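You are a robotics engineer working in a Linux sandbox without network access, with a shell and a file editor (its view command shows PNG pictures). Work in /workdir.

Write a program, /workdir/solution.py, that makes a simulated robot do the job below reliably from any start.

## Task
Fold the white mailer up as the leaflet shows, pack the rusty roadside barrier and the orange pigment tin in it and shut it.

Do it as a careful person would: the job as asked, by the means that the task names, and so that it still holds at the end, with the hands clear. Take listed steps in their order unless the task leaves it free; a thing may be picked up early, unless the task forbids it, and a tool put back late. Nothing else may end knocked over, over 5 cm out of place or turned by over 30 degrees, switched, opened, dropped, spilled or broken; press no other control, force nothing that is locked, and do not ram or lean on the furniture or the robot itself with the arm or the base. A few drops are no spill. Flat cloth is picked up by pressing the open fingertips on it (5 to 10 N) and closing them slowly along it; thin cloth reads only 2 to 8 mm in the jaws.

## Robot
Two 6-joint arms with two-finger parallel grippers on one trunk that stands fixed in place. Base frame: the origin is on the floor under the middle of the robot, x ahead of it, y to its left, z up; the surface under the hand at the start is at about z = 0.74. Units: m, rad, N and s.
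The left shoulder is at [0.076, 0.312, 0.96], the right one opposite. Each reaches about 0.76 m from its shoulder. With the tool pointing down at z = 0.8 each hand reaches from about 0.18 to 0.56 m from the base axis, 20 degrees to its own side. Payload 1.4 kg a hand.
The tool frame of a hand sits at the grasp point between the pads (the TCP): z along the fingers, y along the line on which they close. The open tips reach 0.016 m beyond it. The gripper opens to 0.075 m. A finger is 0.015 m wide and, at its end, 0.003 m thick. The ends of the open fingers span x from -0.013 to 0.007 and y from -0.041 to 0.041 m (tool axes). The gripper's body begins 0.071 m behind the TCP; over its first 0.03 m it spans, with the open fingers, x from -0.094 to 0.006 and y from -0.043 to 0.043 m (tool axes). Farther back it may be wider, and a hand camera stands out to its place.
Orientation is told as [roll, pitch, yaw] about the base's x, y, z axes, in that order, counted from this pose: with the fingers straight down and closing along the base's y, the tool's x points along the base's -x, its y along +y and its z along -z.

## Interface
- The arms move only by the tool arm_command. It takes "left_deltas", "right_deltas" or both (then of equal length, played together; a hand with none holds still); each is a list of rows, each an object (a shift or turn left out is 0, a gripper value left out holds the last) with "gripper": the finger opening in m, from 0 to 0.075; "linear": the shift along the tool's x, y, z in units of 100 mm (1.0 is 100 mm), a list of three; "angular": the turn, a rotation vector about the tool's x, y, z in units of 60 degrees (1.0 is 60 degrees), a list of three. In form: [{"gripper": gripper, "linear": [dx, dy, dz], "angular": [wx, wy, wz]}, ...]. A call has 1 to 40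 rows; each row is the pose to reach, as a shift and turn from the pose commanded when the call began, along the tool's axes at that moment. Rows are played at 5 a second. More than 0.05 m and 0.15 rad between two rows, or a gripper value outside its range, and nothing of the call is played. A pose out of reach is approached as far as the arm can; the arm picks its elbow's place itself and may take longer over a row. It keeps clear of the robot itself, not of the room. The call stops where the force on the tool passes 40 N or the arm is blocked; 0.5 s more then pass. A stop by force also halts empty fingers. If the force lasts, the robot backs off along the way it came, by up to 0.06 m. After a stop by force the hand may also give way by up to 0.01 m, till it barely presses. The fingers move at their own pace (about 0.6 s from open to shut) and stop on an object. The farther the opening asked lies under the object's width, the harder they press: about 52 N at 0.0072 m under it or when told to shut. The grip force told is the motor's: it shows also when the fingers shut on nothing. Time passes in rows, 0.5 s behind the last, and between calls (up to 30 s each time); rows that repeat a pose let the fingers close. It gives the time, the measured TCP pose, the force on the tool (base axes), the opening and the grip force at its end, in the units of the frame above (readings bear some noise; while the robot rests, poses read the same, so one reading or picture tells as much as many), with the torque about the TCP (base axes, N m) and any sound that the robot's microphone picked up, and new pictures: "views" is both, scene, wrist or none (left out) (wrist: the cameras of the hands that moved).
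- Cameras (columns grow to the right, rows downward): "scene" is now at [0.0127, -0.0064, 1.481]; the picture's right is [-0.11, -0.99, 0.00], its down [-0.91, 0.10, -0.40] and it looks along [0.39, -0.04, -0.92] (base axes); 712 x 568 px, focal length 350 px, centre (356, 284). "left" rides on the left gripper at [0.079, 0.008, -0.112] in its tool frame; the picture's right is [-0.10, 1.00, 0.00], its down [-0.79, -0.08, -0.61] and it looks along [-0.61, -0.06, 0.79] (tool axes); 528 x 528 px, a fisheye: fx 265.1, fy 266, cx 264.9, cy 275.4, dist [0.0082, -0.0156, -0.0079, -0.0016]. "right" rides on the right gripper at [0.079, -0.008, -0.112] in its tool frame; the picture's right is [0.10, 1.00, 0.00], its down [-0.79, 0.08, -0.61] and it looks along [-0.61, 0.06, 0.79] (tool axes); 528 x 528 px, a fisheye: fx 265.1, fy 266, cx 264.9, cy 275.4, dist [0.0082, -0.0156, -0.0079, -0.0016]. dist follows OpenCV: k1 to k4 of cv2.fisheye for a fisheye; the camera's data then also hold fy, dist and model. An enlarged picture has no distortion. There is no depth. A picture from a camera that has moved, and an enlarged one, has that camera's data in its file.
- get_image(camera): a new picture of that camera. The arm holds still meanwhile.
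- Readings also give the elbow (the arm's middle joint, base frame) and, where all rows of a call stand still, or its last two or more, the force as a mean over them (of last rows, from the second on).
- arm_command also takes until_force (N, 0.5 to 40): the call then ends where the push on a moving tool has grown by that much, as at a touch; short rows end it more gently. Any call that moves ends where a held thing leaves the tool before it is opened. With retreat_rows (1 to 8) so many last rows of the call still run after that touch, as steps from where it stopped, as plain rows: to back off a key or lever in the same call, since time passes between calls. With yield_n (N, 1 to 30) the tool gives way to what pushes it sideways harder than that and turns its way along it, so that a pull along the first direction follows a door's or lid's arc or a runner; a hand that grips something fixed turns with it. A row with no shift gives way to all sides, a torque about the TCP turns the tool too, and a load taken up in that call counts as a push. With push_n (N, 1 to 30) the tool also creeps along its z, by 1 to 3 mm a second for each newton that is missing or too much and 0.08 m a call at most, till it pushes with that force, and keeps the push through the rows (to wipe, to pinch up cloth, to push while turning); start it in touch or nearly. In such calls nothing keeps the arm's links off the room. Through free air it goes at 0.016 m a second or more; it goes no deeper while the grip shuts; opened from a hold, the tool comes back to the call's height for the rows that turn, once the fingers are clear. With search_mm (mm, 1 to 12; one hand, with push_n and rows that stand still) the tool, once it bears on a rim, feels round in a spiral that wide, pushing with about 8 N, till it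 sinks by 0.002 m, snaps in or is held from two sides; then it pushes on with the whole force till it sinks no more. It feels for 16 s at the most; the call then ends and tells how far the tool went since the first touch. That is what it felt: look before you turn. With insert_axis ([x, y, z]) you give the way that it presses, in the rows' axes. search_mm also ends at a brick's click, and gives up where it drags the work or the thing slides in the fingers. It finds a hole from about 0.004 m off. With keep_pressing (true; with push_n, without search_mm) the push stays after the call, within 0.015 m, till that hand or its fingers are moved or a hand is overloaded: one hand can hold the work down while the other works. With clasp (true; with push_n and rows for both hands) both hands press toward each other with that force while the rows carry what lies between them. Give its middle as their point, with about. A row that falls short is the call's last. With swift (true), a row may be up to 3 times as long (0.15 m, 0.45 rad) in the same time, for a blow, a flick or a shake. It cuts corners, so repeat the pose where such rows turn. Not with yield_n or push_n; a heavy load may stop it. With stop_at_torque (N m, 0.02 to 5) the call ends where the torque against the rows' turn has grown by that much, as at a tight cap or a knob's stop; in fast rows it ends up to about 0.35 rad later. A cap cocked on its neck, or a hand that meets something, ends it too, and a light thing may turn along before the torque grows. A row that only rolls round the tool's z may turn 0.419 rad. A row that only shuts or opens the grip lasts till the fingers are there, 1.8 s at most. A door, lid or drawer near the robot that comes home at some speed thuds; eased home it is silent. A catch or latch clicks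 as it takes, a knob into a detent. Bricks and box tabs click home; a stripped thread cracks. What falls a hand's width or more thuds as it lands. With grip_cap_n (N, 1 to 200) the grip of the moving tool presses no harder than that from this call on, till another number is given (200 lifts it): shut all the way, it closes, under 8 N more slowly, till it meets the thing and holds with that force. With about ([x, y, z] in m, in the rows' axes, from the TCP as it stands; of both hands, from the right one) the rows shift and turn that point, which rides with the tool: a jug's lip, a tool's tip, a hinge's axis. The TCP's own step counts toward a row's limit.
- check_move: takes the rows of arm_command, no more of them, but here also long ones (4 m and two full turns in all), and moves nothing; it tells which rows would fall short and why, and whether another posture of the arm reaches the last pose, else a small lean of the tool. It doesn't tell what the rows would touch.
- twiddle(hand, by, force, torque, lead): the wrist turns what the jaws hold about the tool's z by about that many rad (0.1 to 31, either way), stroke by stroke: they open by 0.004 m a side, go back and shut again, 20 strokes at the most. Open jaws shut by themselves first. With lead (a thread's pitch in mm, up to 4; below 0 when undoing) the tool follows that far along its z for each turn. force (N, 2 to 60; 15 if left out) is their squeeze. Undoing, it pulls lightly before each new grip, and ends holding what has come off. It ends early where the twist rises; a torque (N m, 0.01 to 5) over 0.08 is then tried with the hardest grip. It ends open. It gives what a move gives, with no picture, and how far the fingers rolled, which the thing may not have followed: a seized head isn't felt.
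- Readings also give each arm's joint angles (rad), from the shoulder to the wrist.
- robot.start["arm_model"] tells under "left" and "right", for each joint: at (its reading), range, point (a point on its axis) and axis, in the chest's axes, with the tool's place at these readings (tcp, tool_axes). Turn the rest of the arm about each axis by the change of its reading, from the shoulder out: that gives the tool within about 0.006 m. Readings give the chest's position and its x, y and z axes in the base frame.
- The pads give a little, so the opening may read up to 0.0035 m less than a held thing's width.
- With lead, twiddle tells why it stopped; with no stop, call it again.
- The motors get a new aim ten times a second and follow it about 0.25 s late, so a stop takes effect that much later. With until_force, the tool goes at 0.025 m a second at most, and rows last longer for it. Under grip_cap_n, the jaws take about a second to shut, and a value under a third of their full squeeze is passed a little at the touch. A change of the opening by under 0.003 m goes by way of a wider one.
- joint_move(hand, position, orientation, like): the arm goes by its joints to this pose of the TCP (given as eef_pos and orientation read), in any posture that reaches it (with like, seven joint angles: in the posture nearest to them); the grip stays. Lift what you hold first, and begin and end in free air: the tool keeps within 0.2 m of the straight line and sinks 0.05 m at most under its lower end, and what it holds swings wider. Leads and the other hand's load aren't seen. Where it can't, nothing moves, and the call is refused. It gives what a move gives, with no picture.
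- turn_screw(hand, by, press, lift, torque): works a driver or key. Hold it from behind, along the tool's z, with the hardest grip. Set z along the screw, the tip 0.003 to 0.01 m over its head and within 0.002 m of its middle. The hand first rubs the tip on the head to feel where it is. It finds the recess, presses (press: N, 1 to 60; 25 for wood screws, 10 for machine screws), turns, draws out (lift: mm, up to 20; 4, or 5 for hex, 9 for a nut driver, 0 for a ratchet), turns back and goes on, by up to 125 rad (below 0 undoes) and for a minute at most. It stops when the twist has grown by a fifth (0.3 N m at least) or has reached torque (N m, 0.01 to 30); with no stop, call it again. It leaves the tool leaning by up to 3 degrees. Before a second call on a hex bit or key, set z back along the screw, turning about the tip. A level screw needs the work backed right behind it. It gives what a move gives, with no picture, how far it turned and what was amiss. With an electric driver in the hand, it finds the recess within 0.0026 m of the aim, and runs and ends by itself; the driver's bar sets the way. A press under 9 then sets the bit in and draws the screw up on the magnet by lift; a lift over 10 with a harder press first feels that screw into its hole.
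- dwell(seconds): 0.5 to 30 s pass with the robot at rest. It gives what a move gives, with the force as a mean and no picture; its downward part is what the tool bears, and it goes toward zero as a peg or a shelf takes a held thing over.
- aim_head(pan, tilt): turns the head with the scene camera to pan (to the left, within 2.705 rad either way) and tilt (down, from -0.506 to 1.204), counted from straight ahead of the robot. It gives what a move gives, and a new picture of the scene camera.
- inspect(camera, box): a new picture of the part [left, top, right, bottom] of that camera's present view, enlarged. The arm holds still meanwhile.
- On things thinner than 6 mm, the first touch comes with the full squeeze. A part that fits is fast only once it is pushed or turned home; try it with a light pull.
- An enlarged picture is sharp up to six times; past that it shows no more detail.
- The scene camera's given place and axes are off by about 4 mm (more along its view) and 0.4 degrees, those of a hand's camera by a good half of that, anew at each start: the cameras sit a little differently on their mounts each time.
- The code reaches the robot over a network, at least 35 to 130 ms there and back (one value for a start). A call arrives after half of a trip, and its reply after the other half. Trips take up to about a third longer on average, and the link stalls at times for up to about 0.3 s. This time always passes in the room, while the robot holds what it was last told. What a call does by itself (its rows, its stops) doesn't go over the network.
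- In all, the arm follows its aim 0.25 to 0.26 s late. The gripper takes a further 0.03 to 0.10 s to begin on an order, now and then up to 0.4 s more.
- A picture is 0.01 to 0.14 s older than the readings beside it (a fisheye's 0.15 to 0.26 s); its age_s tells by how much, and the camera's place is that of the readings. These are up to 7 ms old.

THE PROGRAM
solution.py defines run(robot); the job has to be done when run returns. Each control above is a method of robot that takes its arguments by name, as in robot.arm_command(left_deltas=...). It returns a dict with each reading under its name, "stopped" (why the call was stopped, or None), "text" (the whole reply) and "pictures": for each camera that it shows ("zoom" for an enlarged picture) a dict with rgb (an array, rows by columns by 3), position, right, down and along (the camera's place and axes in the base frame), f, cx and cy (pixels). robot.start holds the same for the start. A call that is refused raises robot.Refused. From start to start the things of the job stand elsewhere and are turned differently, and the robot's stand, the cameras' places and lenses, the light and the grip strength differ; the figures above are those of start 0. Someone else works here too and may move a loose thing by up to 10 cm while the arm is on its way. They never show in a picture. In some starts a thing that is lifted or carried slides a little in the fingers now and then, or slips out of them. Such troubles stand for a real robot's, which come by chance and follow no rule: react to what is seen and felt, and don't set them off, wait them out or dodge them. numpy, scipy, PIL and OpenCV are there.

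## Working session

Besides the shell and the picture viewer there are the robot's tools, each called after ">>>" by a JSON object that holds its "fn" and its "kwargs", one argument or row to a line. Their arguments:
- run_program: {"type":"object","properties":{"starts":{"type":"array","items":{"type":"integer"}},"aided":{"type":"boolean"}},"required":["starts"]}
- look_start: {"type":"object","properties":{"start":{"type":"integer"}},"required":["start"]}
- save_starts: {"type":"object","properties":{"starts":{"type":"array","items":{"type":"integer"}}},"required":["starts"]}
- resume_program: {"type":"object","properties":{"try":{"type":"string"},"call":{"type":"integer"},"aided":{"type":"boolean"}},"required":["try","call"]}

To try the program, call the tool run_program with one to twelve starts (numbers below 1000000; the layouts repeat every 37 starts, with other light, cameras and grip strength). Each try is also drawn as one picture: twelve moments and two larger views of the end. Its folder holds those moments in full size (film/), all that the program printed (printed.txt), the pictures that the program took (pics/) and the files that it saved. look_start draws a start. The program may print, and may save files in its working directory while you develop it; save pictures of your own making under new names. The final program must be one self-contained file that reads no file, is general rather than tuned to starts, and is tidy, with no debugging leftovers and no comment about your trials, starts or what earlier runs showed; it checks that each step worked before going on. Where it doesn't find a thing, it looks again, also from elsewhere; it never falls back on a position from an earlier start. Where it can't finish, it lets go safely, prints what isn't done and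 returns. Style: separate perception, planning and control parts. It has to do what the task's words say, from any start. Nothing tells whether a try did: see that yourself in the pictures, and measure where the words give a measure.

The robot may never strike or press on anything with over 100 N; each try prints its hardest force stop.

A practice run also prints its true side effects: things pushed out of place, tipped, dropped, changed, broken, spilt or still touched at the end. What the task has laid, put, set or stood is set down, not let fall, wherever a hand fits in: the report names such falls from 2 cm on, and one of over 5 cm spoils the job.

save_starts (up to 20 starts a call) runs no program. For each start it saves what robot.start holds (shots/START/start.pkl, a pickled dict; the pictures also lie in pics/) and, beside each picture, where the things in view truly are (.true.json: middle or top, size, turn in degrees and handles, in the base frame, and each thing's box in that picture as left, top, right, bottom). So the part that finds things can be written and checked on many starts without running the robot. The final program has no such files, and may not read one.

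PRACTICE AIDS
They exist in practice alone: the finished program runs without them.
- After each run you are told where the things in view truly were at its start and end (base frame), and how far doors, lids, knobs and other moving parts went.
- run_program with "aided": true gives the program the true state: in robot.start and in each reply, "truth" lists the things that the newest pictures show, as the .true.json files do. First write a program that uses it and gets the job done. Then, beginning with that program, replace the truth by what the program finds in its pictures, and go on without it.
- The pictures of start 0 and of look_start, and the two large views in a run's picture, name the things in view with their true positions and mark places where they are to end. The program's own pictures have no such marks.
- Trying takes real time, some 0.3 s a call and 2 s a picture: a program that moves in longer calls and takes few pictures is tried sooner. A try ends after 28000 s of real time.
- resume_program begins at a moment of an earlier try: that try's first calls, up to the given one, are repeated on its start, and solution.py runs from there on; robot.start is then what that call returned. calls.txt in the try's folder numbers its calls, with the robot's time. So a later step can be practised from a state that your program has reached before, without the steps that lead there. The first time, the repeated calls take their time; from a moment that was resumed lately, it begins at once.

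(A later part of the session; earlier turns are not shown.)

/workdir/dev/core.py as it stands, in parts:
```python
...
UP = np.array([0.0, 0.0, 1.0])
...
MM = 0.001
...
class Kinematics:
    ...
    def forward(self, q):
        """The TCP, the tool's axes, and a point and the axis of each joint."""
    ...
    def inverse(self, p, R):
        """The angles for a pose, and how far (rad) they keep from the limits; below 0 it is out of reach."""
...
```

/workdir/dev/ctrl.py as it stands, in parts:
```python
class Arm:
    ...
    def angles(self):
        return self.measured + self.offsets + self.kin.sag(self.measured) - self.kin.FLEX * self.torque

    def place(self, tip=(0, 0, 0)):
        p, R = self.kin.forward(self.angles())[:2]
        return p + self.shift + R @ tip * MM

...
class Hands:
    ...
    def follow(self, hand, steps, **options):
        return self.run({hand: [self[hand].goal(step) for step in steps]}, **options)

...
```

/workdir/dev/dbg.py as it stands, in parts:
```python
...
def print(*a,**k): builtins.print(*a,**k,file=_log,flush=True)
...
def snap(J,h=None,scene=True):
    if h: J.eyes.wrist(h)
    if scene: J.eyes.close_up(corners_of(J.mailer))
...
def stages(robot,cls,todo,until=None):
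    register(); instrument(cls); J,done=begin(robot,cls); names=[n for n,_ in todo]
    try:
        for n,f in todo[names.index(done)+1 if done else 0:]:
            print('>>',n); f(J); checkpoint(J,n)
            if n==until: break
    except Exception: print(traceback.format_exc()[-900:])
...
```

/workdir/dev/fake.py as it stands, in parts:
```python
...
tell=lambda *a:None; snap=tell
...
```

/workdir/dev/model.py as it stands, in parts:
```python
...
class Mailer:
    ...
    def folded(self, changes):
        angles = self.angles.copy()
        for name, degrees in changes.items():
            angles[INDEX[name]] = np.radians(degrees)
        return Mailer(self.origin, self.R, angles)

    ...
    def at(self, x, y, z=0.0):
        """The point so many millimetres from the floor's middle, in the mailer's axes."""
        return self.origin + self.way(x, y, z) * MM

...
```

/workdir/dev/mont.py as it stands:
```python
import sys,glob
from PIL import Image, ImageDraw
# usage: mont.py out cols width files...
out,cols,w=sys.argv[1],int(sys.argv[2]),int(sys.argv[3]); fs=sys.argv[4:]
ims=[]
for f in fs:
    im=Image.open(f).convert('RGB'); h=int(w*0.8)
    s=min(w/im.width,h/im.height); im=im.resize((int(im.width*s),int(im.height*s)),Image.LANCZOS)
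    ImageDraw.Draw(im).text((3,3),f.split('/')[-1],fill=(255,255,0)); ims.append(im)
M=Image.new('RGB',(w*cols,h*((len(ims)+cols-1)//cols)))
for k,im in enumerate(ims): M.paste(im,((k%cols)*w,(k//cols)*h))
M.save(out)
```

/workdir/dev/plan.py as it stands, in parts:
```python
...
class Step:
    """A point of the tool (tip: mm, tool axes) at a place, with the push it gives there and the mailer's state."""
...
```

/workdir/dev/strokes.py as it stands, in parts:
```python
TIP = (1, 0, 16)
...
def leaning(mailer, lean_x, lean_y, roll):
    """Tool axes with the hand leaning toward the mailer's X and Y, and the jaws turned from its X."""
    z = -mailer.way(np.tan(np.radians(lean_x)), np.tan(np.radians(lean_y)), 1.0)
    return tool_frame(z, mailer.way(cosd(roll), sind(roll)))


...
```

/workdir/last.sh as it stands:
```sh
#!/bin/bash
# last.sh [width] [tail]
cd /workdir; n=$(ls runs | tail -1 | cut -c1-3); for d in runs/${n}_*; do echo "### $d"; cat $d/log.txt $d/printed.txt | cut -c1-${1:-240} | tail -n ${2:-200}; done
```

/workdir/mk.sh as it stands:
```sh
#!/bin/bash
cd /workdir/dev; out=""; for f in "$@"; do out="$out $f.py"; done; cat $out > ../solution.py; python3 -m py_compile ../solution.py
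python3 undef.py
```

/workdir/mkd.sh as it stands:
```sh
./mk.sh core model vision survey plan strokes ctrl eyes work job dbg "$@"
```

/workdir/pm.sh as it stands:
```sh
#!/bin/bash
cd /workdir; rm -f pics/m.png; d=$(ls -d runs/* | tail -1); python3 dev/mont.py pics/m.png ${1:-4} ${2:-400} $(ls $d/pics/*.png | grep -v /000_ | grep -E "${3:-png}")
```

```bash
cd /workdir; cat dev/dbg.py dev/e14.py dev/e17.py dev/e18.py; cat dev/eyes.py
```

```text
np.set_printoptions(precision=3, suppress=True, linewidth=220)
import builtins, pickle, os, time, sys, traceback
from PIL import Image
_log=open('log.txt','w')
def print(*a,**k): builtins.print(*a,**k,file=_log,flush=True)
TR={}
def short(n): return n[13:].replace('outer wall','wall').replace('wall top','top').replace('inner wall','inner').replace('lid wing','wing').replace('tuck flap','flap').replace('front wall','front').replace('back wall','back')
def ab(n): return n.replace('left ','L').replace('right ','R').replace('front ear','fe').replace('back ear','be').replace(' ','')
class Spy:
    def __init__(s,robot,n=0): s.r=robot; s.n=n; s.start=robot.start; s.Refused=robot.Refused; s.fresh={}; s.t=0; s.upd(robot.start)
    def upd(s,r):
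        s.t=r.get('time',s.t)
        for t in r.get('truth',[]):
            k=short(t['name']) if 'now' in t else t['name']; TR[k]=t['now'] if 'now' in t else t; s.fresh[k]=s.n
    def __getattr__(s,name):
        f=getattr(s.r,name)
        def call(**k):
            r=f(**k); s.n+=1; s.upd(r); open('texts.txt','a').write(f'#{s.n} {name} '+str({a:(len(b) if isinstance(b,list) else b) for a,b in k.items()})+'\n'+str(r.get('text'))+'\n')
            if r.get('stopped'): print(f'   !! call {s.n} stopped:',r['stopped'])
            if 'out of reach' in r.get('text',''): print(f'   !! call {s.n}',[l for l in r['text'].split('\n') if 'out of reach' in l][0][45:])
            if r.get('sound'): print(f'   ~~ call {s.n} sound:',r['sound'])
            return r
        return call
SPY=None
def truth_line(m=None):
    out=[f"{ab(k)}={TR[k]:.0f}{'' if SPY.fresh[k]==SPY.n else '?'}" for k in INDEX if k in TR and abs(TR[k])>1.5]
    t=TR.get('white mailer')
    if t: out.append(f"@{t['centre'][0]*1000:.0f},{t['centre'][1]*1000:.0f},{t['yaw']:.0f}"+(f" z{t['centre'][2]*1000-741:.0f} tilt{t['tilt']}" if t['tilt'] or t['centre'][2]>0.7425 else ''))
    return ' '.join(out)
def est_line(m): return ' '.join(f"{ab(k)}={m[k]:.0f}" for k in INDEX if abs(m[k])>1.5)+f" @{m.origin[0]*1000:.1f},{m.origin[1]*1000:.1f},{m.yaw:.1f}"
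def overlay(view,m):
    im=view.rgb.copy(); im[view.blocked]=im[view.blocked]*0.6+[0,0,60]
    panel,place,pix,nor=outline_in(view,m.frames)
    if len(pix):
      off,f=find_edges(view,pix,nor,3)
      for p,o,ff in zip(pix,off,f): cv2.circle(im,tuple(np.round(p*16).astype(int).tolist()),16,(0,200,0) if ff and abs(o)<1.5 else (255,0,0),-1,cv2.LINE_AA,4)
    return im
def tell(J,h,tag):
    a=J.hands[h]; m=J.mailer; R=a.kin.forward(a.angles())[1]
    loc=lambda p:np.round((p-m.origin)@m.R*1000).astype(int).tolist()
    e=(a.place()-a.kin.forward(a.target)[0]-a.shift)@m.R*1000
    print(f"  [{SPY.n}] {tag} {h[0].upper()} tip{loc(a.place(TIP))} err{np.round(e).astype(int).tolist()} w={a.width:.1f} F{np.round(a.force@m.R).astype(int).tolist()} |",truth_line())
def snap(J,h=None,scene=True):
    if h: J.eyes.wrist(h)
    if scene: J.eyes.close_up(corners_of(J.mailer))
def instrument(cls):
    look=cls.look
    def look2(s,hand=None,unsure=None,*a,**k):
        before=s.mailer; shots=[]; track=s.eyes.track
        def tr(m,views,*aa):
            pickle.dump((m,[{**v.__dict__,'bright':None} for v in views],aa,{k:TR[k] for k in TR if SPY.fresh[k]>=SPY.n-2}),open(f'look{SPY.n:03}.pkl','wb')); return track(m,views,*aa)
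        s.eyes.track=tr
        try: r=look(s,hand,unsure,*a,**k)
        finally: del s.eyes.track
        views,ag,ex=r; ims=[overlay(v,s.mailer) for v in views]; H=max(i.shape[0] for i in ims)
        Image.fromarray(np.hstack([np.pad(i,((0,H-i.shape[0]),(0,0),(0,0))) for i in ims])).save(f'ov{SPY.n:03}.jpg',quality=88)
        print(f"  [{SPY.n}] look {ag.sum():.0f}/{ex.sum():.0f}",'' if not hand else np.round(s.hands[hand].shift*1000,1),est_line(s.mailer),'|',truth_line())
        return r
    cls.look=look2
    choose=Planner.choose
    def choose2(s,hand,build,ranges,*a,**k):
        c,v=choose(s,hand,build,ranges,*a,**k)
        if not getattr(s,'quiet',0): print(f"  plan {hand[0].upper()} {c:.1f}",' '.join(f'{k}={x:.0f}' for k,x in v.items()))
        return c,v
    Planner.choose=choose2
def checkpoint(J,name):
    r=J.hands.robot; rep=J.hands.reply; J.hands.robot=J.eyes.robot=None; J.hands.reply={k:v for k,v in rep.items() if k!='pictures'}
    pickle.dump((J,SPY.n,dict(TR)),open(f'cp_{name}.pkl','wb')); J.hands.robot=J.eyes.robot=r
    print(f'== {name} call {SPY.n} t={SPY.t:.0f} real={time.time()-T0:.0f}')
T0=time.time()
def begin(robot,cls):
    """new job, or the one of /workdir/resume.txt when resumed"""
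    global SPY
    if robot.start.get('time',0)>0.5:
        path=open('/workdir/resume.txt').read().strip(); J,n,tr=pickle.load(open(path,'rb'))
        SPY=Spy(robot,n); TR.update(tr); SPY.fresh={k:0 for k in TR}; J.hands.robot=J.eyes.robot=SPY; J.__class__=cls
        return J,path.split('cp_')[-1][:-4]
    SPY=Spy(robot); return cls(SPY),None
def stages(robot,cls,todo,until=None):
    register(); instrument(cls); J,done=begin(robot,cls); names=[n for n,_ in todo]
    try:
        for n,f in todo[names.index(done)+1 if done else 0:]:
            print('>>',n); f(J); checkpoint(J,n)
            if n==until: break
    except Exception: print(traceback.format_exc()[-900:])
def register():
    import types
    m=types.ModuleType('sol'); sys.modules['sol']=m; mine=Mailer.__module__
    for k,v in list(globals().items()):
        if isinstance(v,type) and v.__module__==mine: v.__module__='sol'; setattr(m,k,v)
def cal(J):
    s=J.calibrate(); print(len(s),'sights',[(h,np.degrees(J.eyes.errors[h][:6]).round(1),(J.eyes.errors[h][6:9]*1000).round(1)) for h in HANDS],J.eyes.head_error*1000)
    J.look()
def sur(J):
    J.survey(); print(np.round(J.table,3),est_line(J.mailer),{k:(b.centre.round(3).tolist(),round(np.degrees(b.yaw))) for k,b in J.room.blocks.items()})
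LE=dict(roll=(-180,180),twist=(-120,120,0,90),slant=(12,50,22,15),last_slant=(12,100),pitch=(-45,45,0,30),last_pitch=(-45,45,0,30))
def push(J,n,a,rng,hands,pin=None,hold=0,each=False,touch=()):
    p=J.pinned(lambda m,**v:push_stroke(m,n,a,touch=touch,**v),dict(LE,**rng),hands[0],*pin)
    h,b=J.approach(p,n); s=b(J.mailer); H=J.hands; H.follow(h,s['reach'])
    for st in ([[x] for x in s['push']] if each else [s['push']]): H.follow(h,st); tell(J,h,f'push{st[-1].mailer[n]:.0f}')
    if hold: J.hands.robot.dwell(seconds=hold); H.follow(h,s['push'][-1:]); tell(J,h,'held')
    H.follow(h,s['back']); tell(J,h,'back'); H.follow(h,s['leave']); J.mailer=s['leave'][-1].mailer; J.look(h,{n:(J.mailer[n]-25,J.mailer[n]+25)}); J.unpin()
FR=dict(last_slant=(40,100,80,20),along=(-70,-20,-50,20),out=(40,55,50,10))
def flat(J):
    J.pinning=None; J.mailer=J.mailer.folded({'left top':0,'left inner':75,'left wall':0}); n='front'; H=J.hands
    h,b=J.approach(J.pinned(lambda m,**v:flatten_stroke(m,n,**v),dict(along=(-70,0,-20,40),out=(38,45),pitch=(-35,35,0,30),flip=FLIP),'left',(20,80),(22,55)),n)
    s=b(J.mailer); H.follow(h,s['reach']+[]); H.follow(h,s['lead'][:1]); H.squeeze(h,0); H.follow(h,s['lead'][1:]); tell(J,h,'led')
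    for st in s['press']: H.follow(h,[st]); tell(J,h,f'press{st.mailer[n]:.0f}')
    snap(J,h); H.follow(h,s['ease']); tell(J,h,'ease'); H.follow(h,s['leave'])
    J.mailer=s['leave'][-1].mailer; J.look(h,{n:(70,110)}); J.unpin()
def ear(J):
    push(J,'left front ear',152,dict(along=(2,12),out=(35,50,45,10),pitch=(50,130,90,30),last_pitch=(50,130,90,30),last_slant=(12,50,22,15)),['left'],((-20,58),(-20,45)),0,True)
def side(J):
    ch=[{'left inner':75},{'left wall':25,'left inner':62},{'left wall':60,'left inner':62},{'left wall':28,'left inner':72}]
    p=J.pinned(lambda m,**v:grip_stroke(m,J.through(m,ch),'left inner',**v),dict(along=(-45,45,0,60),out=(25,40),pitch=(-45,45,0,30),flip=FLIP),'left',(-20,58),(-20,45))
    h=J.lead(p,'inner'); J.look(h,{'left wall':(15,60),'left inner':(50,90)})
def roll(J):
    p=J.best(lambda m,**v:roll_stroke(m,'left',**v),dict(along=(-30,30,0,30),pitch=(-35,35,0,20),flip=FLIP),['left'],J.obstacle('left'))
    h,b=J.approach(p,'roll'); s=b(J.mailer); H=J.hands; H.follow(h,s['reach']); tell(J,h,'reach')
    for k,st in enumerate(s['over']+s['home']):
        H.follow(h,[st],grip_cap_n=25); tell(J,h,f"o={st.opening:.0f}")
        if k in (3,5,7): snap(J)
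    w=H.squeeze(h,0); tell(J,h,'squeezed'); snap(J,h); checkpoint(J,'sq'); H.squeeze(h,min(w+22,75)); tell(J,h,'open')
    for st in s['leave']: st.opening=min(w+22,75)
    H.follow(h,s['leave']); tell(J,h,'left'); snap(J,h)
def run(robot):
    stages(robot,Job,[('front',0),('flat',flat),('ear',ear),('side',side),('roll',roll)])
def nudge(J):
    n='front'; H=J.hands
    p=J.best(lambda m,**v:push_stroke(m,n,97,**v),dict(roll=(-180,180),twist=(-10,10),slant=(12,50,22,15),last_slant=(15,50),pitch=(-45,45,0,30),last_pitch=(-45,45,0,30),along=(-80,-20,-50,20),out=(40,55,50,10)),['left'],J.obstacle('left'))
    h,b=J.approach(p,n); s=b(J.mailer); H.follow(h,s['reach']+s['push']); tell(J,h,'nudged'); H.follow(h,s['back']+s['leave']); tell(J,h,'off')
def roll(J):
    p=J.best(lambda m,**v:roll_stroke(m,'left',**v),dict(along=(-30,-15,-22,10),pitch=(-35,35,0,20),flip=FLIP),['left'],J.obstacle('left'))
    h,b=J.approach(p,'roll'); s=b(J.mailer); H=J.hands; H.follow(h,s['reach']+s['over']); tell(J,h,'over')
    for k,st in enumerate(s['home']):
        H.follow(h,[st],grip_cap_n=25); tell(J,h,f"o={st.opening:.0f}")
    w=H.squeeze(h,0); tell(J,h,'squeezed'); snap(J,h); checkpoint(J,'sq'); H.squeeze(h,min(w+22,75)); tell(J,h,'open')
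    for st in s['leave']: st.opening=min(w+22,75)
    H.follow(h,s['leave']); tell(J,h,'left'); snap(J,h)
def run(robot):
    stages(robot,Job,[('side',0),('nudge',nudge),('roll',roll)])
def top_stroke(m,y,lean_x,lean_y,roll):
    R=leaning(m,lean_x,lean_y,roll)
    def step(h,f=0,speed=0.05): return Step(m.at(-93.5,y,72+h),R,vector(lowest_corner(R),0,16),0,m,('left top','left inner','left wall'),-f*UP,speed)
    return {'hover':drawn_back(step(8),(50,25,0),0),'land':[step(0,0,0.02)],'press':[step(-2,f,0.03) for f in (8,16,24,32)]}
def press(J):
    H=J.hands; J.mailer=J.mailer.folded({'left wall':90,'left top':54,'left inner':125,'front':88}); J.unpin(); J.pinning=('left',[])
    h,b=J.approach(J.best(top_stroke,dict(y=(20,48),lean_x=(-10,45,0,30),lean_y=(-20,45,0,30),roll=(-180,180)),['right'],J.obstacle('right')),'top')
    s=b(J.mailer); H.follow(h,s['hover']); H.settle(h); H.follow(h,s['land']); tell(J,h,'land'); snap(J,h)
    H.follow(h,s['press'][:1]); tell(J,h,'8')
    H.squeeze('left',11); tell(J,'left','loose')
    for st in s['press'][1:]: H.follow(h,[st]); tell(J,h,f'{-st.push[2]}')
    snap(J,h); H.squeeze('left',30); tell(J,'left','open'); H.follow(h,s['hover'][::-1]); tell(J,h,'off'); snap(J,h)
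def run(robot):
    stages(robot,Job,[('sq',0),('press',press)])


ON_TABLE = np.array([0.006, 0.006, 0.0, 0.0, 0.0, 0.04])
IN_AIR = np.array([0.006, 0.006, 0.006, 0.1, 0.1, 0.04])
CUT_AT_START = np.zeros(len(PANELS))


def camera_pose(kin, q, errors, seat):
    """Where a hand camera is at these read angles; errors are the joints' offsets and the mount's shift and turn."""
    p, R = kin.forward(q + errors[:6] + kin.sag(q))[:2]
    R_seat = R @ cv2.Rodrigues(errors[9:12])[0]
    return p + R @ errors[6:9] + R_seat @ seat[0], R_seat @ seat[1]


class Eyes:
    """Takes pictures and places their cameras by what is known of their errors."""

    def __init__(self, robot, hands):
        self.robot, self.hands = robot, hands
        self.seats, self.errors, self.head, self.head_error = {}, {}, None, np.zeros(6)
        for hand in HANDS:
            view, (p, R) = View(robot.start["pictures"][hand]), hands[hand].pose
            self.seats[hand], self.errors[hand] = ((view.position - p) @ R, R.T @ view.R), np.zeros(12)

    def mask_arms(self, view):
        mask = np.zeros(view.blocked.shape, np.uint8)
        for arm in self.hands.arms.values():
            balls = arm_balls(arm.kin, arm.angles(), arm.width)
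            sight = balls - view.position
            shown = (unit(sight) @ view.R[:, 2] > 0.15) & (np.linalg.norm(sight, axis=1) > RADII + 0.045)
            centres = view.project(balls)
            sizes = view.focal[0] * (RADII + 0.002) / np.maximum(sight @ view.R[:, 2], 0.02)
            if view.dist is not None:
                sizes = view.focal[0] * (RADII + 0.002) / np.linalg.norm(sight, axis=1)
            for centre, size in zip(centres[shown], sizes[shown]):
                cv2.circle(mask, np.round(centre).astype(int).tolist(), int(size), 1, -1)
        dark = cv2.blur(view.rgb.max(2), (5, 5)) < 0.28 * np.percentile(view.rgb.max(2), 90)
        view.blocked = cv2.dilate(mask | dark, np.ones((3, 3))) > 0
        return view

    def raw(self, hand):
        """A picture of a hand's camera as given, and the arm's read angles that go with it."""
        view = View(self.robot.get_image(camera=hand)["pictures"][hand])
        R = view.R @ self.seats[hand][1].T
        return view, self.hands[hand].kin.inverse(view.position - R @ self.seats[hand][0], R)[0]

    def placed(self, hand, view, q):
        arm = self.hands[hand]
        view.position, view.R = camera_pose(arm.kin, q - arm.kin.FLEX * arm.torque, self.errors[hand], self.seats[hand])
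        view.hub = view.position - view.R @ self.seats[hand][1].T @ self.seats[hand][0]
        view.spread = np.array([0.0015, 0.0015, 0.0015, 0.006, 0.006, 0.006])
        return self.mask_arms(view)

    def wrist(self, hand):
        return self.placed(hand, *self.raw(hand))

    def corrected(self, picture):
        view = View(picture)
        view.nudge(self.head_error)
        view.spread = np.array([0.0015, 0.0015, 0.0015, 0.0015, 0.0015, 0.002])
        return self.mask_arms(view)

    def scene(self, pan=None, tilt=None):
        reply = self.robot.get_image(camera="scene") if pan is None else self.robot.aim_head(pan=pan, tilt=tilt)
        self.head = self.corrected(reply["pictures"]["scene"])
        return self.head

    def close_up(self, points, margin=15):
        """The part of the scene camera's view round these points, enlarged."""
        pixels = self.head.project(points)
        size = np.array(self.head.rgb.shape[1::-1])
        half = min(((np.ptp(pixels, axis=0) + 2 * margin) / size).max(), 1.0) * size / 2
        centre = np.clip((pixels.min(0) + pixels.max(0)) / 2, half, size - half)
        box = np.round(np.r_[centre - half, centre + half]).astype(int).tolist()
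        return self.corrected(self.robot.inspect(camera="scene", box=box)["pictures"]["zoom"])

    def learn_mount(self, hand, view, q):
        arm = self.hands[hand]
        error = mount_error(view, *arm.kin.forward(q)[:2], arm.width * MM)
        if error is not None:
            self.errors[hand][6:9] = error
        return error

    def sight(self, hand, view, q, mailer):
        """Where a hand camera is in the mailer's axes, or None if it doesn't show the mailer well."""
        self.placed(hand, view, q).spread = np.array([0.01, 0.01, 0.01, 0.06, 0.06, 0.06])
        _, agreed, expected = fit_mailer(mailer, [view], np.zeros(6), CUT_AT_START, reaches=(36, 30, 20, 12, 8, 5, 3, 3))
        if agreed.sum() < max(90, 0.6 * expected.sum()):
            return None
        return hand, q, (view.position - mailer.origin) @ mailer.R, mailer.R.T @ view.R

    def calibrate(self, sights, mailer, mounts):
        """Finds the joints' offsets, the mounts' errors and the mailer's place that explain these sights."""
        spread = np.r_[[0.015] * 3, [0.08] * 3, 0.0006, 0.0006, 0.002, [0.005] * 3]
        prior = np.r_[np.concatenate([np.r_[np.zeros(6), mounts[hand], np.zeros(3)] for hand in HANDS]), 0, 0, 0]

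        def moved(x):
            return mailer.laid(*(mailer.origin[:2] + x[24:26]), mailer.yaw + np.degrees(x[26]))

        def misses(x):
            blank, rows = moved(x), [(x - prior) / np.r_[spread, spread, 0.01, 0.01, 0.04]]
            for hand, q, position, R in sights:
                seat, errors = self.seats[hand], x[12 * HANDS.index(hand):][:12]
                p_model, R_model = camera_pose(self.hands[hand].kin, q, errors, seat)
                to_tcp = -seat[1].T @ seat[0]
                rows.append((p_model + R_model @ to_tcp - blank.origin - blank.R @ (position + R @ to_tcp)) / 0.0012)
                rows.append(rotvec(R_model @ (blank.R @ R).T) / 0.006)
            return np.concatenate(rows)
        x = least_squares(misses, prior, loss="soft_l1", x_scale=0.01).x
        for i, hand in enumerate(HANDS):
            self.errors[hand] = x[12 * i:12 * i + 12]
            self.hands[hand].reoffset(self.errors[hand][:6])
        return moved(x)

    def calibrate_head(self, mailer):
        view = self.close_up(corners_of(mailer))
        position, R = view.position, view.R
        view.spread = np.array([0.004, 0.004, 0.006, 0.007, 0.007, 0.007])
        _, agreed, expected = fit_mailer(mailer, [view], np.zeros(6), CUT_AT_START)
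        if agreed.sum() > 0.5 * expected.sum():
            turn = view.R @ R.T @ cv2.Rodrigues(self.head_error[3:])[0]
            self.head_error = np.r_[self.head_error[:3] + view.position - position, rotvec(turn)]

    def track(self, mailer, views, unsure, pose_spread=ON_TABLE):
        """The mailer as these views show it, and the share of its edges that agree.

        unsure gives for some creases the angles between which they are searched.
        """
        loose = CARRIED_BY[:, [INDEX[name] for name in unsure]].any(1)
        angle_spread = np.where(mailer.angles != 0, 0.06, 0.01)
        cameras = [(v.position, v.R, v.hub) for v in views]
        mailer = fit_mailer(mailer, views, pose_spread, angle_spread / 2, ~loose)[0]
        for name, (low, high) in unsure.items():
            tried = np.arange(low, high + 1, 1.5)
            scores = [agreement(mailer.folded({name: a}), views, CARRIED_BY[:, INDEX[name]])
                      - abs(a - mailer[name]) / 15 for a in tried]
            mailer = mailer.folded({name: tried[np.argmax(scores)]})
            angle_spread[INDEX[name]] = 0.06
        for view, camera in zip(views, cameras):
            view.position, view.R, view.hub = camera
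        return fit_mailer(mailer, views, pose_spread, angle_spread, reaches=(10, 8, 5, 3, 3))
```

```bash
cd /workdir; ls runs | tail -5; ls runs/034_start2 runs/034_start2/pics | head -80; cat runs/034_start2/log.txt; cat runs/034_start2/printed.txt | tail -40
```

```text
030_start2
031_start2
032_start2
033_start2
034_start2
runs/034_start2:
calls.txt
cp_nudge.pkl
cp_roll.pkl
cp_sq.pkl
film
film.png
log.txt
look217.pkl
look221.pkl
ov217.jpg
ov221.jpg
pics
printed.txt
solution.py
texts.txt

runs/034_start2/pics:
258_zoom.json
258_zoom.png
260_left.json
260_left.png
264_left.json
264_left.png
271_left.json
271_left.png
272_zoom.json
272_zoom.png
275_left.json
275_left.png
276_zoom.json
276_zoom.png
>> nudge
  plan L 1.0 roll=147 twist=8 slant=17 last_slant=40 pitch=5 last_pitch=-10 along=-61 out=54
  [217] look 169/217 [0.  0.  0.4] front=80 Lfe=90 Lwall=24 Ltop=-2 Linner=70 Rfe=2 Rwall=-2 @395.5,137.9,-77.5 | front=81 Lfe=90 Lwall=26 Linner=67 Rfe=-34 @394,144,-77
  [218] nudged L tip[-55, -65, 51] err[2, -4, -1] w=0.0 F[-3, -3, 0] | front=92 Lfe=90 Lwall=26 Linner=67 Rfe=-34 @394,144,-77
  [219] off L tip[-60, -119, 116] err[4, 0, 3] w=0.0 F[-1, 1, -2] | front=88 Lfe=90 Lwall=26 Linner=67 Rfe=-34 @394,144,-77
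== nudge call 219 t=451 real=233
>> roll
  plan L 0.0 along=-22 pitch=0 flip=-1
  [221] look 215/264 [-0.  -0.   0.1] front=80 Lfe=90 Lwall=24 Ltop=-2 Linner=70 Rfe=2 Rwall=-2 @396.7,142.8,-77.7 | front=88 Lfe=90 Lwall=26 Linner=67 Rfe=-34 @394,144,-77
  [222] over L tip[-81, -24, 48] err[4, -2, -3] w=37.8 F[1, 2, 1] | front=88 Lfe=90 Lwall=88 Ltop=5 Linner=125 Rfe=-34 @394,144,-77
  [223] o=27 L tip[-84, -25, 39] err[3, -2, -2] w=26.7 F[0, 1, 4] | front=88 Lfe=90 Lwall=90 Ltop=7 Linner=140 Rfe=-34 @394,144,-77
  [224] o=19 L tip[-87, -25, 37] err[2, -2, 3] w=19.7 F[-2, 0, 7] | front=88 Lfe=90 Lwall=90 Ltop=20 Linner=137 Rfe=-34 @394,144,-77
  [225] o=10 L tip[-91, -24, 35] err[4, -2, 8] w=15.7 F[0, 0, 11] | front=88 Lfe=90 Lwall=90 Ltop=32 Linner=134 Rfe=-34 @394,144,-77
  [226] squeezed L tip[-93, -25, 33] err[3, -3, 7] w=8.1 F[-1, -1, 9] | front=88 Lfe=90 Lwall=90 Ltop=54 Linner=125 Rfe=-34 @394,144,-77
== sq call 228 t=467 real=273
  [229] open L tip[-92, -25, 34] err[3, -3, 7] w=30.0 F[0, 0, 1] | front=88 Lfe=90 Lwall=89 Ltop=40 Linner=120 Rfe=-34 @394,144,-77
  [230] left L tip[-93, -23, 97] err[2, 0, 0] w=30.0 F[1, 0, -2] | front=88 Lfe=89 Lwall=51 Ltop=26 Linner=79 Rfe=-34 @394,144,-77
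== roll call 232 t=471 real=284
```

View /workdir/runs/034_start2/pics/272_zoom.png

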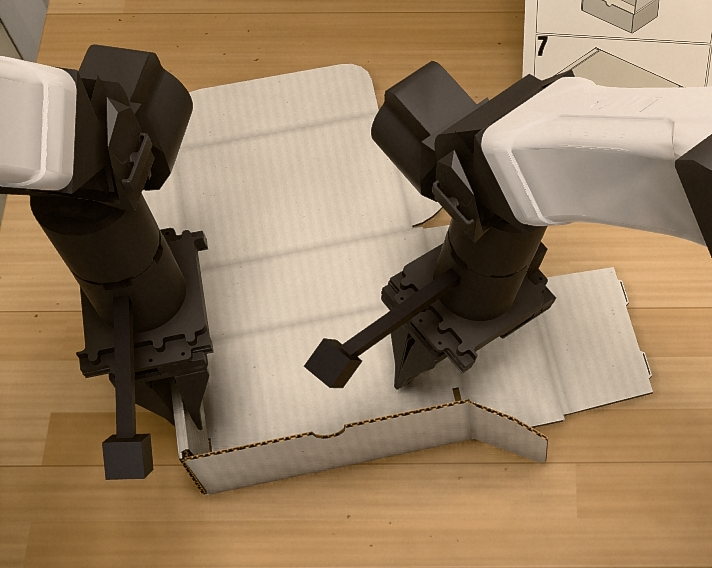

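View /workdir/runs/034_start2/pics/271_left.png

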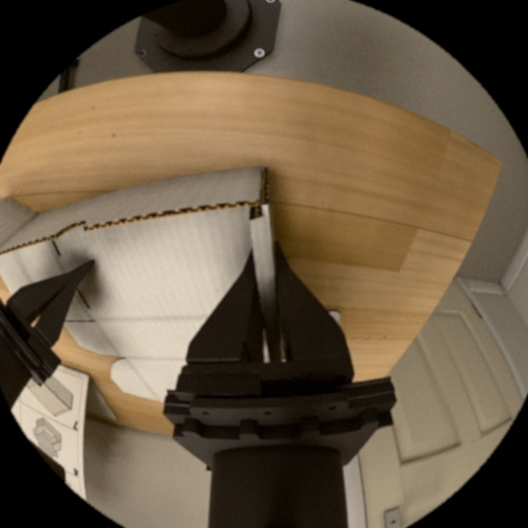

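```bash
cd /workdir; ls pics | head -50; ls runs/034_start2/film; tail -c 2500 runs/034_start2/texts.txt
```

```text
leaflet.png
m.png
rect.png
starts0.png
starts10.png
00_310s.png
01_332s.png
02_332s.png
03_350s.png
04_370s.png
05_390s.png
06_390s.png
07_415s.png
08_439s.png
09_463s.png
10_463s.png
11_472s.png
: [-0.43, -0.37, 21.64]
right_wrist_torque: [-0.01, -0.18, 0.0]
right_grip_width: 0.0
right_finger_force: 43.5
right_joint angles: [0.709, 1.011, 0.0, 1.285, 0.684, 1.351, 1.552]
right_elbow: [0.245, -0.141, 1.1]
left joints allow a turn about the tool's z of: [2.618, -1.571]
chest position: [-0.0002, 0.0001, 0.9599]
chest axes: [[1.0, 0.0, 0.0004], [0.0, 1.0, 0.0001], [-0.0004, -0.0001, 1.0]]
head pan, tilt: [-0.002, 1.15]
#227 get_image {'camera': 'left'}
taken
#228 inspect {'camera': 'scene', 'box': 4}
3.77 times; it has an f, cx and cy of its own
#229 arm_command {'grip_cap_n': 200, 'left_deltas': 2}
time: 469.0
left_eef_pos: [0.3512, 0.23, 0.7886]
left_orientation: [0.004, 0.026, 0.239]
left_force: [-0.3, -0.2, 0.6]
left_mean force: [-0.62, 0.01, 1.14]
left_wrist_torque: [0.06, 0.03, 0.01]
left_grip_width: 0.03
left_finger_force: 0.2
left_joint angles: [0.173, 0.522, 0.0, 1.983, 0.661, 1.564, 0.412]
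left_elbow: [0.209, 0.274, 1.1889]
right_eef_pos: [0.3895, 0.0873, 0.7587]
right_orientation: [0.168, 0.213, -0.806]
right_force: [0.2, -0.8, 21.9]
right_mean force: [-0.42, -0.82, 21.54]
right_wrist_torque: [-0.07, -0.18, -0.02]
right_grip_width: 0.0
right_finger_force: 42.6
right_joint angles: [0.709, 1.011, 0.0, 1.285, 0.684, 1.351, 1.552]
right_elbow: [0.245, -0.141, 1.1]
left joints allow a turn about the tool's z of: [2.618, -1.571]
chest position: [-0.0002, 0.0001, 0.9599]
chest axes: [[1.0, 0.0, 0.0003], [0.0, 1.0, 0.0001], [-0.0003, -0.0001, 1.0]]
head pan, tilt: [-0.002, 1.15]
#230 arm_command {'left_deltas': 9}
time: 471.4
left_eef_pos: [0.3531, 0.2317, 0.852]
left_orientation: [0.005, 0.021, 0.243]
left_force: [0.1, -0.5, -2.0]
left_wrist_torque: [0.03, -0.08, 0.0]
left_grip_width: 0.03
left_finger_force: 0.0
left_joint angles: [0.169, 0.389, 0.0, 1.885, 0.888, 1.567, 0.412]
left_elbow: [0.1793, 0.28, 1.204]
right_eef_pos: [0.3896, 0.0872, 0.7586]
right_orientation: [0.168, 0.213, -0.806]
right_force: [0.2, -0.5, 21.3]
right_wrist_torque: [-0.08, -0.14, -0.02]
right_grip_width: 0.0
right_finger_force: 42.7
right_joint angles: [0.709, 1.011, 0.0, 1.285, 0.686, 1.351, 1.552]
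right_elbow: [0.245, -0.141, 1.1]
left joints allow a turn about the tool's z of: [2.618, -1.571]
chest position: [-0.0002, 0.0001, 0.9599]
chest axes: [[1.0, 0.0, 0.0003], [0.0, 1.0, 0.0001], [-0.0003, -0.0001, 1.0]]
head pan, tilt: [-0.002, 1.15]
#231 get_image {'camera': 'left'}
taken
#232 inspect {'camera': 'scene', 'box': 4}
3.77 times; it has an f, cx and cy of its own
```

```bash
cd /workdir
cat > dev/e19.py <<'E'
def press(J):
    H=J.hands; h='left'; a=H[h]; m=J.mailer=J.mailer.folded({'left wall':90,'left top':54,'left inner':125,'front':88})
    p,R=a.kin.forward(a.angles())[:2]; tip=a.place(TIP); print('tool',(m.R.T@R).round(2))
    for f in (15,30,0):
        H.follow(h,[Step(tip,R,TIP,0,m,(),-f*UP,0.03)]); tell(J,h,f'down{f}')
    H.squeeze(h,12); tell(J,h,'loose')
    loc=(tip-m.origin)@m.R*1000; roll=0 if R[:,1]@m.R[:,0]>0 else 180
    R2=leaning(m,0,25,roll); P=(-57,0,-71)
    s0=Step(m.at(loc[0],-30,32),R2,TIP,12,m); print('margin',a.kin.inverse(s0.p,s0.R)[1])
    H.follow(h,[s0]); tell(J,h,'leaned'); snap(J,h)
    palm=s0.p+R2@np.array(P)*MM
    for dz,f in ((8,0),(13,0),(16,8),(17,16),(18,24),(19,31),(20,36)):
        ok=H.follow(h,[Step(palm-UP*dz*MM,R2,P,12,m,(),-f*UP,0.03)]); tell(J,h,f'dz{dz} f{f}')
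        if not ok: break
    snap(J,h)
    for o in (9,0,9,14,30): H.squeeze(h,o); tell(J,h,f'open{o}')
    H.follow(h,[Step(palm+UP*60*MM,R2,P,30,m)]); tell(J,h,'off'); snap(J,h)
def run(robot):
    stages(robot,Job,[('sq',0),('press',press)])
E
./mkd.sh e19; cat resume.txt; WHY=8 python3 dev/fake.py $(cat resume.txt) | tail -30
```

```text
/workdir/runs/034_start2/cp_sq.pkl
>> press
tool [[-0.01 -1.    0.  ]
 [-1.    0.01 -0.01]
 [ 0.01 -0.   -1.  ]]
margin 0.37729555575282836
== press call 246 t=26 real=0
```

>>> {"fn": "resume_program", "kwargs": {
  "try": "034_start2",
  "call": 228,
  "aided": true
}}

```text
start 2: the program ran to its end; ended at 491 s after 24 calls; force stops 1, the hardest at 40 N; side effects: none; picture: runs/035_start2/film.png
truly, at the start (base frame, m): white mailer middle [0.426, 0.18, 0.741], turned -42.0 degrees; rusty roadside barrier middle [0.4, -0.359, 0.752], turned 166.0 degrees; white mailer inside top [0.429, 0.183, 0.743], turned -42.0 degrees; orange pigment tin middle [0.401, -0.219, 0.749], turned 87.0 degrees; white mailer right front ear middle [0.454, 0.03, 0.741], turned to -0.0 degrees (shut 90.0, open 0.0); white mailer left inner wall middle [0.277, 0.317, 0.741], turned to 0.0 degrees (shut 90.0, open 0.0); white mailer left wall top middle [0.303, 0.293, 0.741], turned to 0.0 degrees (shut 90.0, open 0.0); white mailer left back ear middle [0.398, 0.331, 0.741], turned to 0.0 degrees (shut 90.0, open 0.0); white mailer left outer wall middle [0.329, 0.269, 0.741], turned to 0.0 degrees (shut 90.0, open 0.0); mailer leaflet middle [0.687, -0.216, 0.873], turned -95.0 degrees; white mailer front wall middle [0.363, 0.111, 0.741], turned to 0.0 degrees (shut 90.0, open 0.0); white mailer left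 lid wing middle [0.47, 0.394, 0.741], turned to 0.0 degrees (shut 90.0, open 0.0); white mailer right inner wall middle [0.576, 0.044, 0.741], turned to 0.0 degrees (shut 90.0, open 0.0); white mailer right wall top middle [0.549, 0.068, 0.741], turned to 0.0 degrees (shut 90.0, open 0.0); white mailer right outer wall middle [0.523, 0.092, 0.741], turned to 0.0 degrees (shut 90.0, open 0.0); white mailer left front ear middle [0.273, 0.194, 0.741], turned to -0.0 degrees (shut 90.0, open 0.0)
truly, at the end (base frame, m): white mailer middle [0.386, 0.141, 0.742], turned -78.0 degrees; rusty roadside barrier middle [0.4, -0.359, 0.752], turned 166.0 degrees; white mailer inside top [0.39, 0.142, 0.743], turned -78.0 degrees; orange pigment tin middle [0.401, -0.219, 0.749], turned 87.0 degrees; white mailer left inner wall middle [0.364, 0.246, 0.806], turned to 78.9 degrees (shut 90.0, open 0.0); white mailer left wall top middle [0.357, 0.277, 0.796], turned to 36.9 degrees (shut 90.0, open 0.0); white mailer left front ear middle [0.332, 0.227, 0.774], turned to 89.1 degrees (shut 90.0, open 0.0); white mailer right outer wall middle [0.413, 0.013, 0.742], turned to 0.5 degrees (shut 90.0, open 0.0); white mailer left outer wall middle [0.361, 0.257, 0.767], turned to 51.8 degrees (shut 90.0, open 0.0); white mailer front wall middle [0.324, 0.128, 0.774], turned to 87.7 degrees (shut 90.0, open 0.0); white mailer right front ear middle [0.334, 0.01, 0.772], turned to -33.7 degrees (shut 90.0, open 0.0); white mailer back wall middle [0.478, 0.161, 0.742], turned to -0.0 degrees (shut 90.0, open 0.0); white mailer right wall top middle [0.421, -0.022, 0.742], turned to 0.0 degrees (shut 90.0, open 0.0); white mailer right back ear middle [0.502, 0.041, 0.742],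 turned to 1.3 degrees (shut 90.0, open 0.0); white mailer left back ear middle [0.451, 0.28, 0.742], turned to 0.4 degrees (shut 90.0, open 0.0); white mailer right inner wall middle [0.428, -0.057, 0.742], turned to 0.0 degrees (shut 90.0, open 0.0)
truly, parts that move: white mailer right front ear turns from 90 (shut) to 0 (open) degrees: -0 at the start, -33.8 to -0 on the way, -33.7 at the end; white mailer left inner wall turns from 90 (shut) to 0 (open) degrees: 0 at the start, 0 to 139.7 on the way, 78.9 at the end; white mailer left wall top turns from 90 (shut) to 0 (open) degrees: 0 at the start, 0 to 69.7 on the way, 36.9 at the end; white mailer left back ear turns from 90 (shut) to 0 (open) degrees: 0 at the start, 0 to 0.4 on the way, 0.4 at the end; white mailer left outer wall turns from 90 (shut) to 0 (open) degrees: 0 at the start, 0 to 90.5 on the way, 51.8 at the end; white mailer front wall turns from 90 (shut) to 0 (open) degrees: 0 at the start, 0 to 92.2 on the way, 87.7 at the end; white mailer left lid wing turns from 90 (shut) to 0 (open) degrees: 0 at the start, 0 to 0 on the way, 0 at the end; white mailer right inner wall turns from 90 (shut) to 0 (open) degrees: 0 at the start, 0 to 0 on the way, 0 at the end
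```

```bash
cd /workdir; ./last.sh; ./pm.sh 3 500
```

```text
### runs/035_start2
>> press
tool [[-0.01 -1.    0.  ]
 [-1.    0.01 -0.01]
 [ 0.01 -0.   -1.  ]]
  [229] down15 L tip[-93, -26, 33] err[0, -1, 0] w=8.1 F[0, 0, 12] | front=88 Lfe=90 Lwall=90 Ltop=56 Linner=124 Rfe=-34 @394,144,-77
  [230] down30 L tip[-94, -28, 32] err[-1, -3, -1] w=8.1 F[-1, 0, 26] | front=88 Lfe=90 Lwall=90 Ltop=56 Linner=123 Rfe=-34 @394,144,-77
  [231] down0 L tip[-93, -25, 34] err[0, 0, 1] w=8.1 F[0, -1, -2] | front=88 Lfe=90 Lwall=90 Ltop=56 Linner=123 Rfe=-34 @394,144,-77
  [232] loose L tip[-92, -25, 35] err[1, 0, 2] w=11.6 F[-2, -4, -4] | front=88 Lfe=90 Lwall=90 Ltop=47 Linner=126 Rfe=-34 @394,144,-77
margin 0.37729555575282836
  [233] leaned L tip[-92, -27, 37] err[1, 3, 5] w=12.4 F[-2, -6, 4] | front=88 Lfe=90 Lwall=90 Ltop=48 Linner=125 Rfe=-34 @394,144,-77
  [236] dz8 f0 L tip[-91, -29, 34] err[2, 1, 10] w=12.4 F[0, 3, 4] | front=88 Lfe=90 Lwall=90 Ltop=50 Linner=124 Rfe=-34 @394,144,-77
  [237] dz13 f0 L tip[-91, -32, 28] err[2, -1, 9] w=12.4 F[1, 2, 4] | front=88 Lfe=90 Lwall=90 Ltop=51 Linner=124 Rfe=-34 @394,144,-77
  [238] dz16 f8 L tip[-92, -32, 26] err[1, -2, 10] w=12.4 F[0, -2, 13] | front=88 Lfe=90 Lwall=90 Ltop=52 Linner=123 Rfe=-34 @394,144,-77
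  [239] dz17 f16 L tip[-92, -33, 25] err[1, -3, 10] w=12.4 F[0, 0, 21] | front=88 Lfe=90 Lwall=90 Ltop=53 Linner=122 Rfe=-34 @394,144,-77
  [240] dz18 f24 L tip[-92, -35, 23] err[0, -5, 9] w=12.4 F[0, -1, 29] | front=88 Lfe=90 Lwall=90 Ltop=70 Linner=107 Rfe=-34 @394,144,-77
  [241] dz19 f31 L tip[-95, -38, 20] err[-2, -8, 7] w=12.4 F[-1, -2, 34] | front=88 Lfe=90 Lwall=90 Ltop=70 Linner=107 Rfe=-34 @394,144,-77
   !! call 242 stopped: stopped in row 2 (left hand): the force on the tool passed its limit at 40 N (the readings are from after the stop); the commanded pose is now the measured one
  [242] dz20 f36 L tip[-94, -38, 28] err[0, 0, 0] w=12.2 F[0, 1, 2] | front=88 Lfe=90 Lwall=90 Ltop=61 Linner=116 Rfe=-34 @387,145,-77 z1 tilt1
   !! call 245 stopped: stopped in row 2 (left hand): the held thing left the tool; the commanded pose is now the measured one
  [245] open9 L tip[-94, -37, 28] err[0, 0, 0] w=9.2 F[0, 1, -1] | front=88 Lfe=90 Lwall=90 Ltop=61 Linner=118 Rfe=-34 @388,144,-77
  [246] open0 L tip[-94, -37, 27] err[0, 0, 0] w=8.4 F[0, 0, 1] | front=88 Lfe=90 Lwall=90 Ltop=61 Linner=119 Rfe=-34 @388,144,-77
  [247] open9 L tip[-94, -37, 28] err[0, 0, 0] w=8.9 F[0, -1, 0] | front=88 Lfe=90 Lwall=90 Ltop=59 Linner=120 Rfe=-34 @387,143,-77
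  [248] open14 L tip[-94, -37, 28] err[1, 0, 0] w=14.0 F[0, 0, 1] | front=88 Lfe=90 Lwall=90 Ltop=57 Linner=118 Rfe=-34 @387,143,-77
  [249] open30 L tip[-94, -37, 28] err[0, 0, 0] w=30.0 F[0, 0, 0] | front=88 Lfe=90 Lwall=89 Ltop=54 Linner=112 Rfe=-34 @386,143,-77
  [250] off L tip[-95, -28, 90] err[-2, 2, -2] w=30.0 F[1, 5, -2] | front=88 Lfe=89 Lwall=52 Ltop=37 Linner=79 Rfe=-34 @386,141,-78
== press call 252 t=491 real=115
```

View /workdir/pics/m.png

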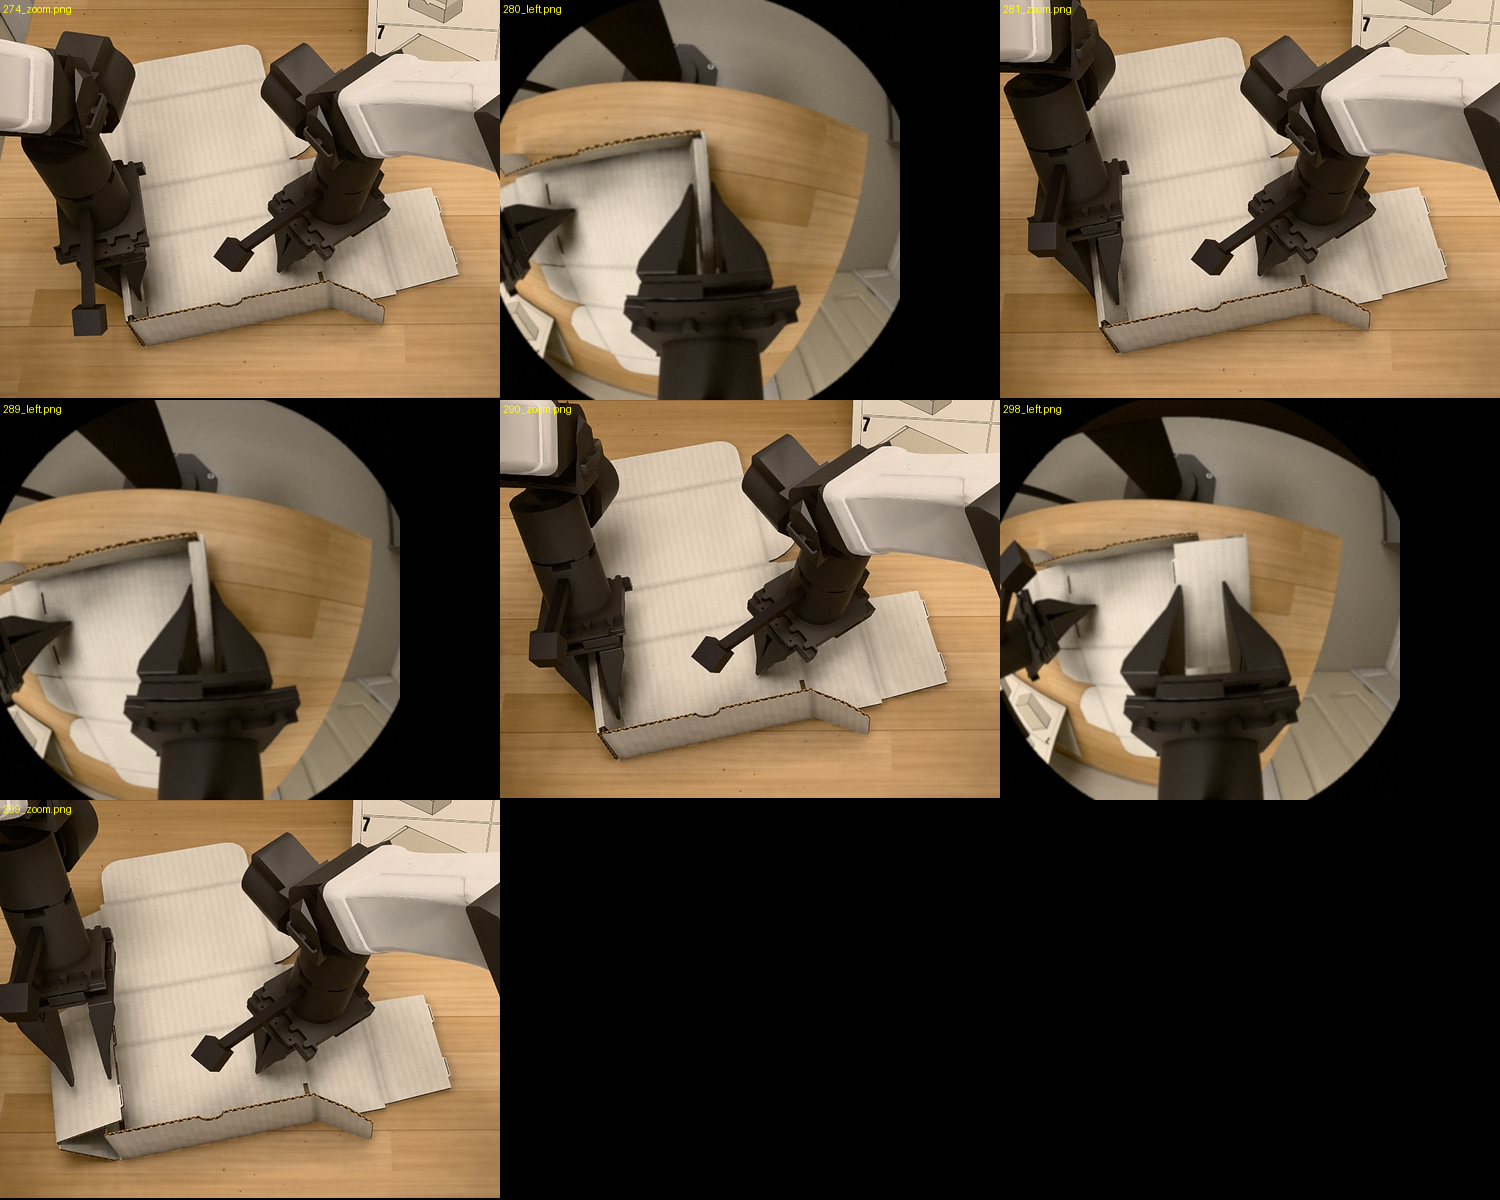

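```bash
cd /workdir; grep -i -c "click\|sound" runs/035_start2/texts.txt; cat > dev/e19.py <<'E'
def press(J):
    H=J.hands; h='left'; a=H[h]; m=J.mailer=J.mailer.folded({'left wall':90,'left top':54,'left inner':125,'front':88})
    p,R=a.kin.forward(a.angles())[:2]; tip=a.place(TIP)
    H.squeeze(h,12); tell(J,h,'loose')
    loc=(tip-m.origin)@m.R*1000; roll=0 if R[:,1]@m.R[:,0]>0 else 180
    R2=leaning(m,0,18,roll); P=(-65,0,-71)
    s0=Step(m.at(loc[0],-32,26),R2,TIP,12,m)
    H.follow(h,[s0]); tell(J,h,'leaned')
    palm=s0.p+R2@np.array(P)*MM
    for dz,f in ((8,0),(13,0),(15,8),(16,16),(17,22),(18,27)):
        ok=H.follow(h,[Step(palm-UP*dz*MM,R2,P,12,m,(),-f*UP,0.03)]); tell(J,h,f'dz{dz} f{f}')
        if not ok: break
    for o,c in ((6,8),(6,15),(0,30),(0,200),(12,200),(0,15)): H.squeeze(h,o,c); tell(J,h,f'open{o} cap{c}')
    snap(J,h)
    H.follow(h,[Step(palm-UP*10*MM,R2,P,0,m)]); tell(J,h,'eased');H.squeeze(h,30); tell(J,h,'open')
    H.follow(h,[Step(palm+UP*60*MM,R2,P,30,m)]); tell(J,h,'off'); snap(J,h)
def run(robot):
    stages(robot,Job,[('sq',0),('press',press)])
E
./mkd.sh e19; WHY=8 python3 dev/fake.py $(cat resume.txt) | tail -3
```

```text
0
>> press
== press call 245 t=21 real=0
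```

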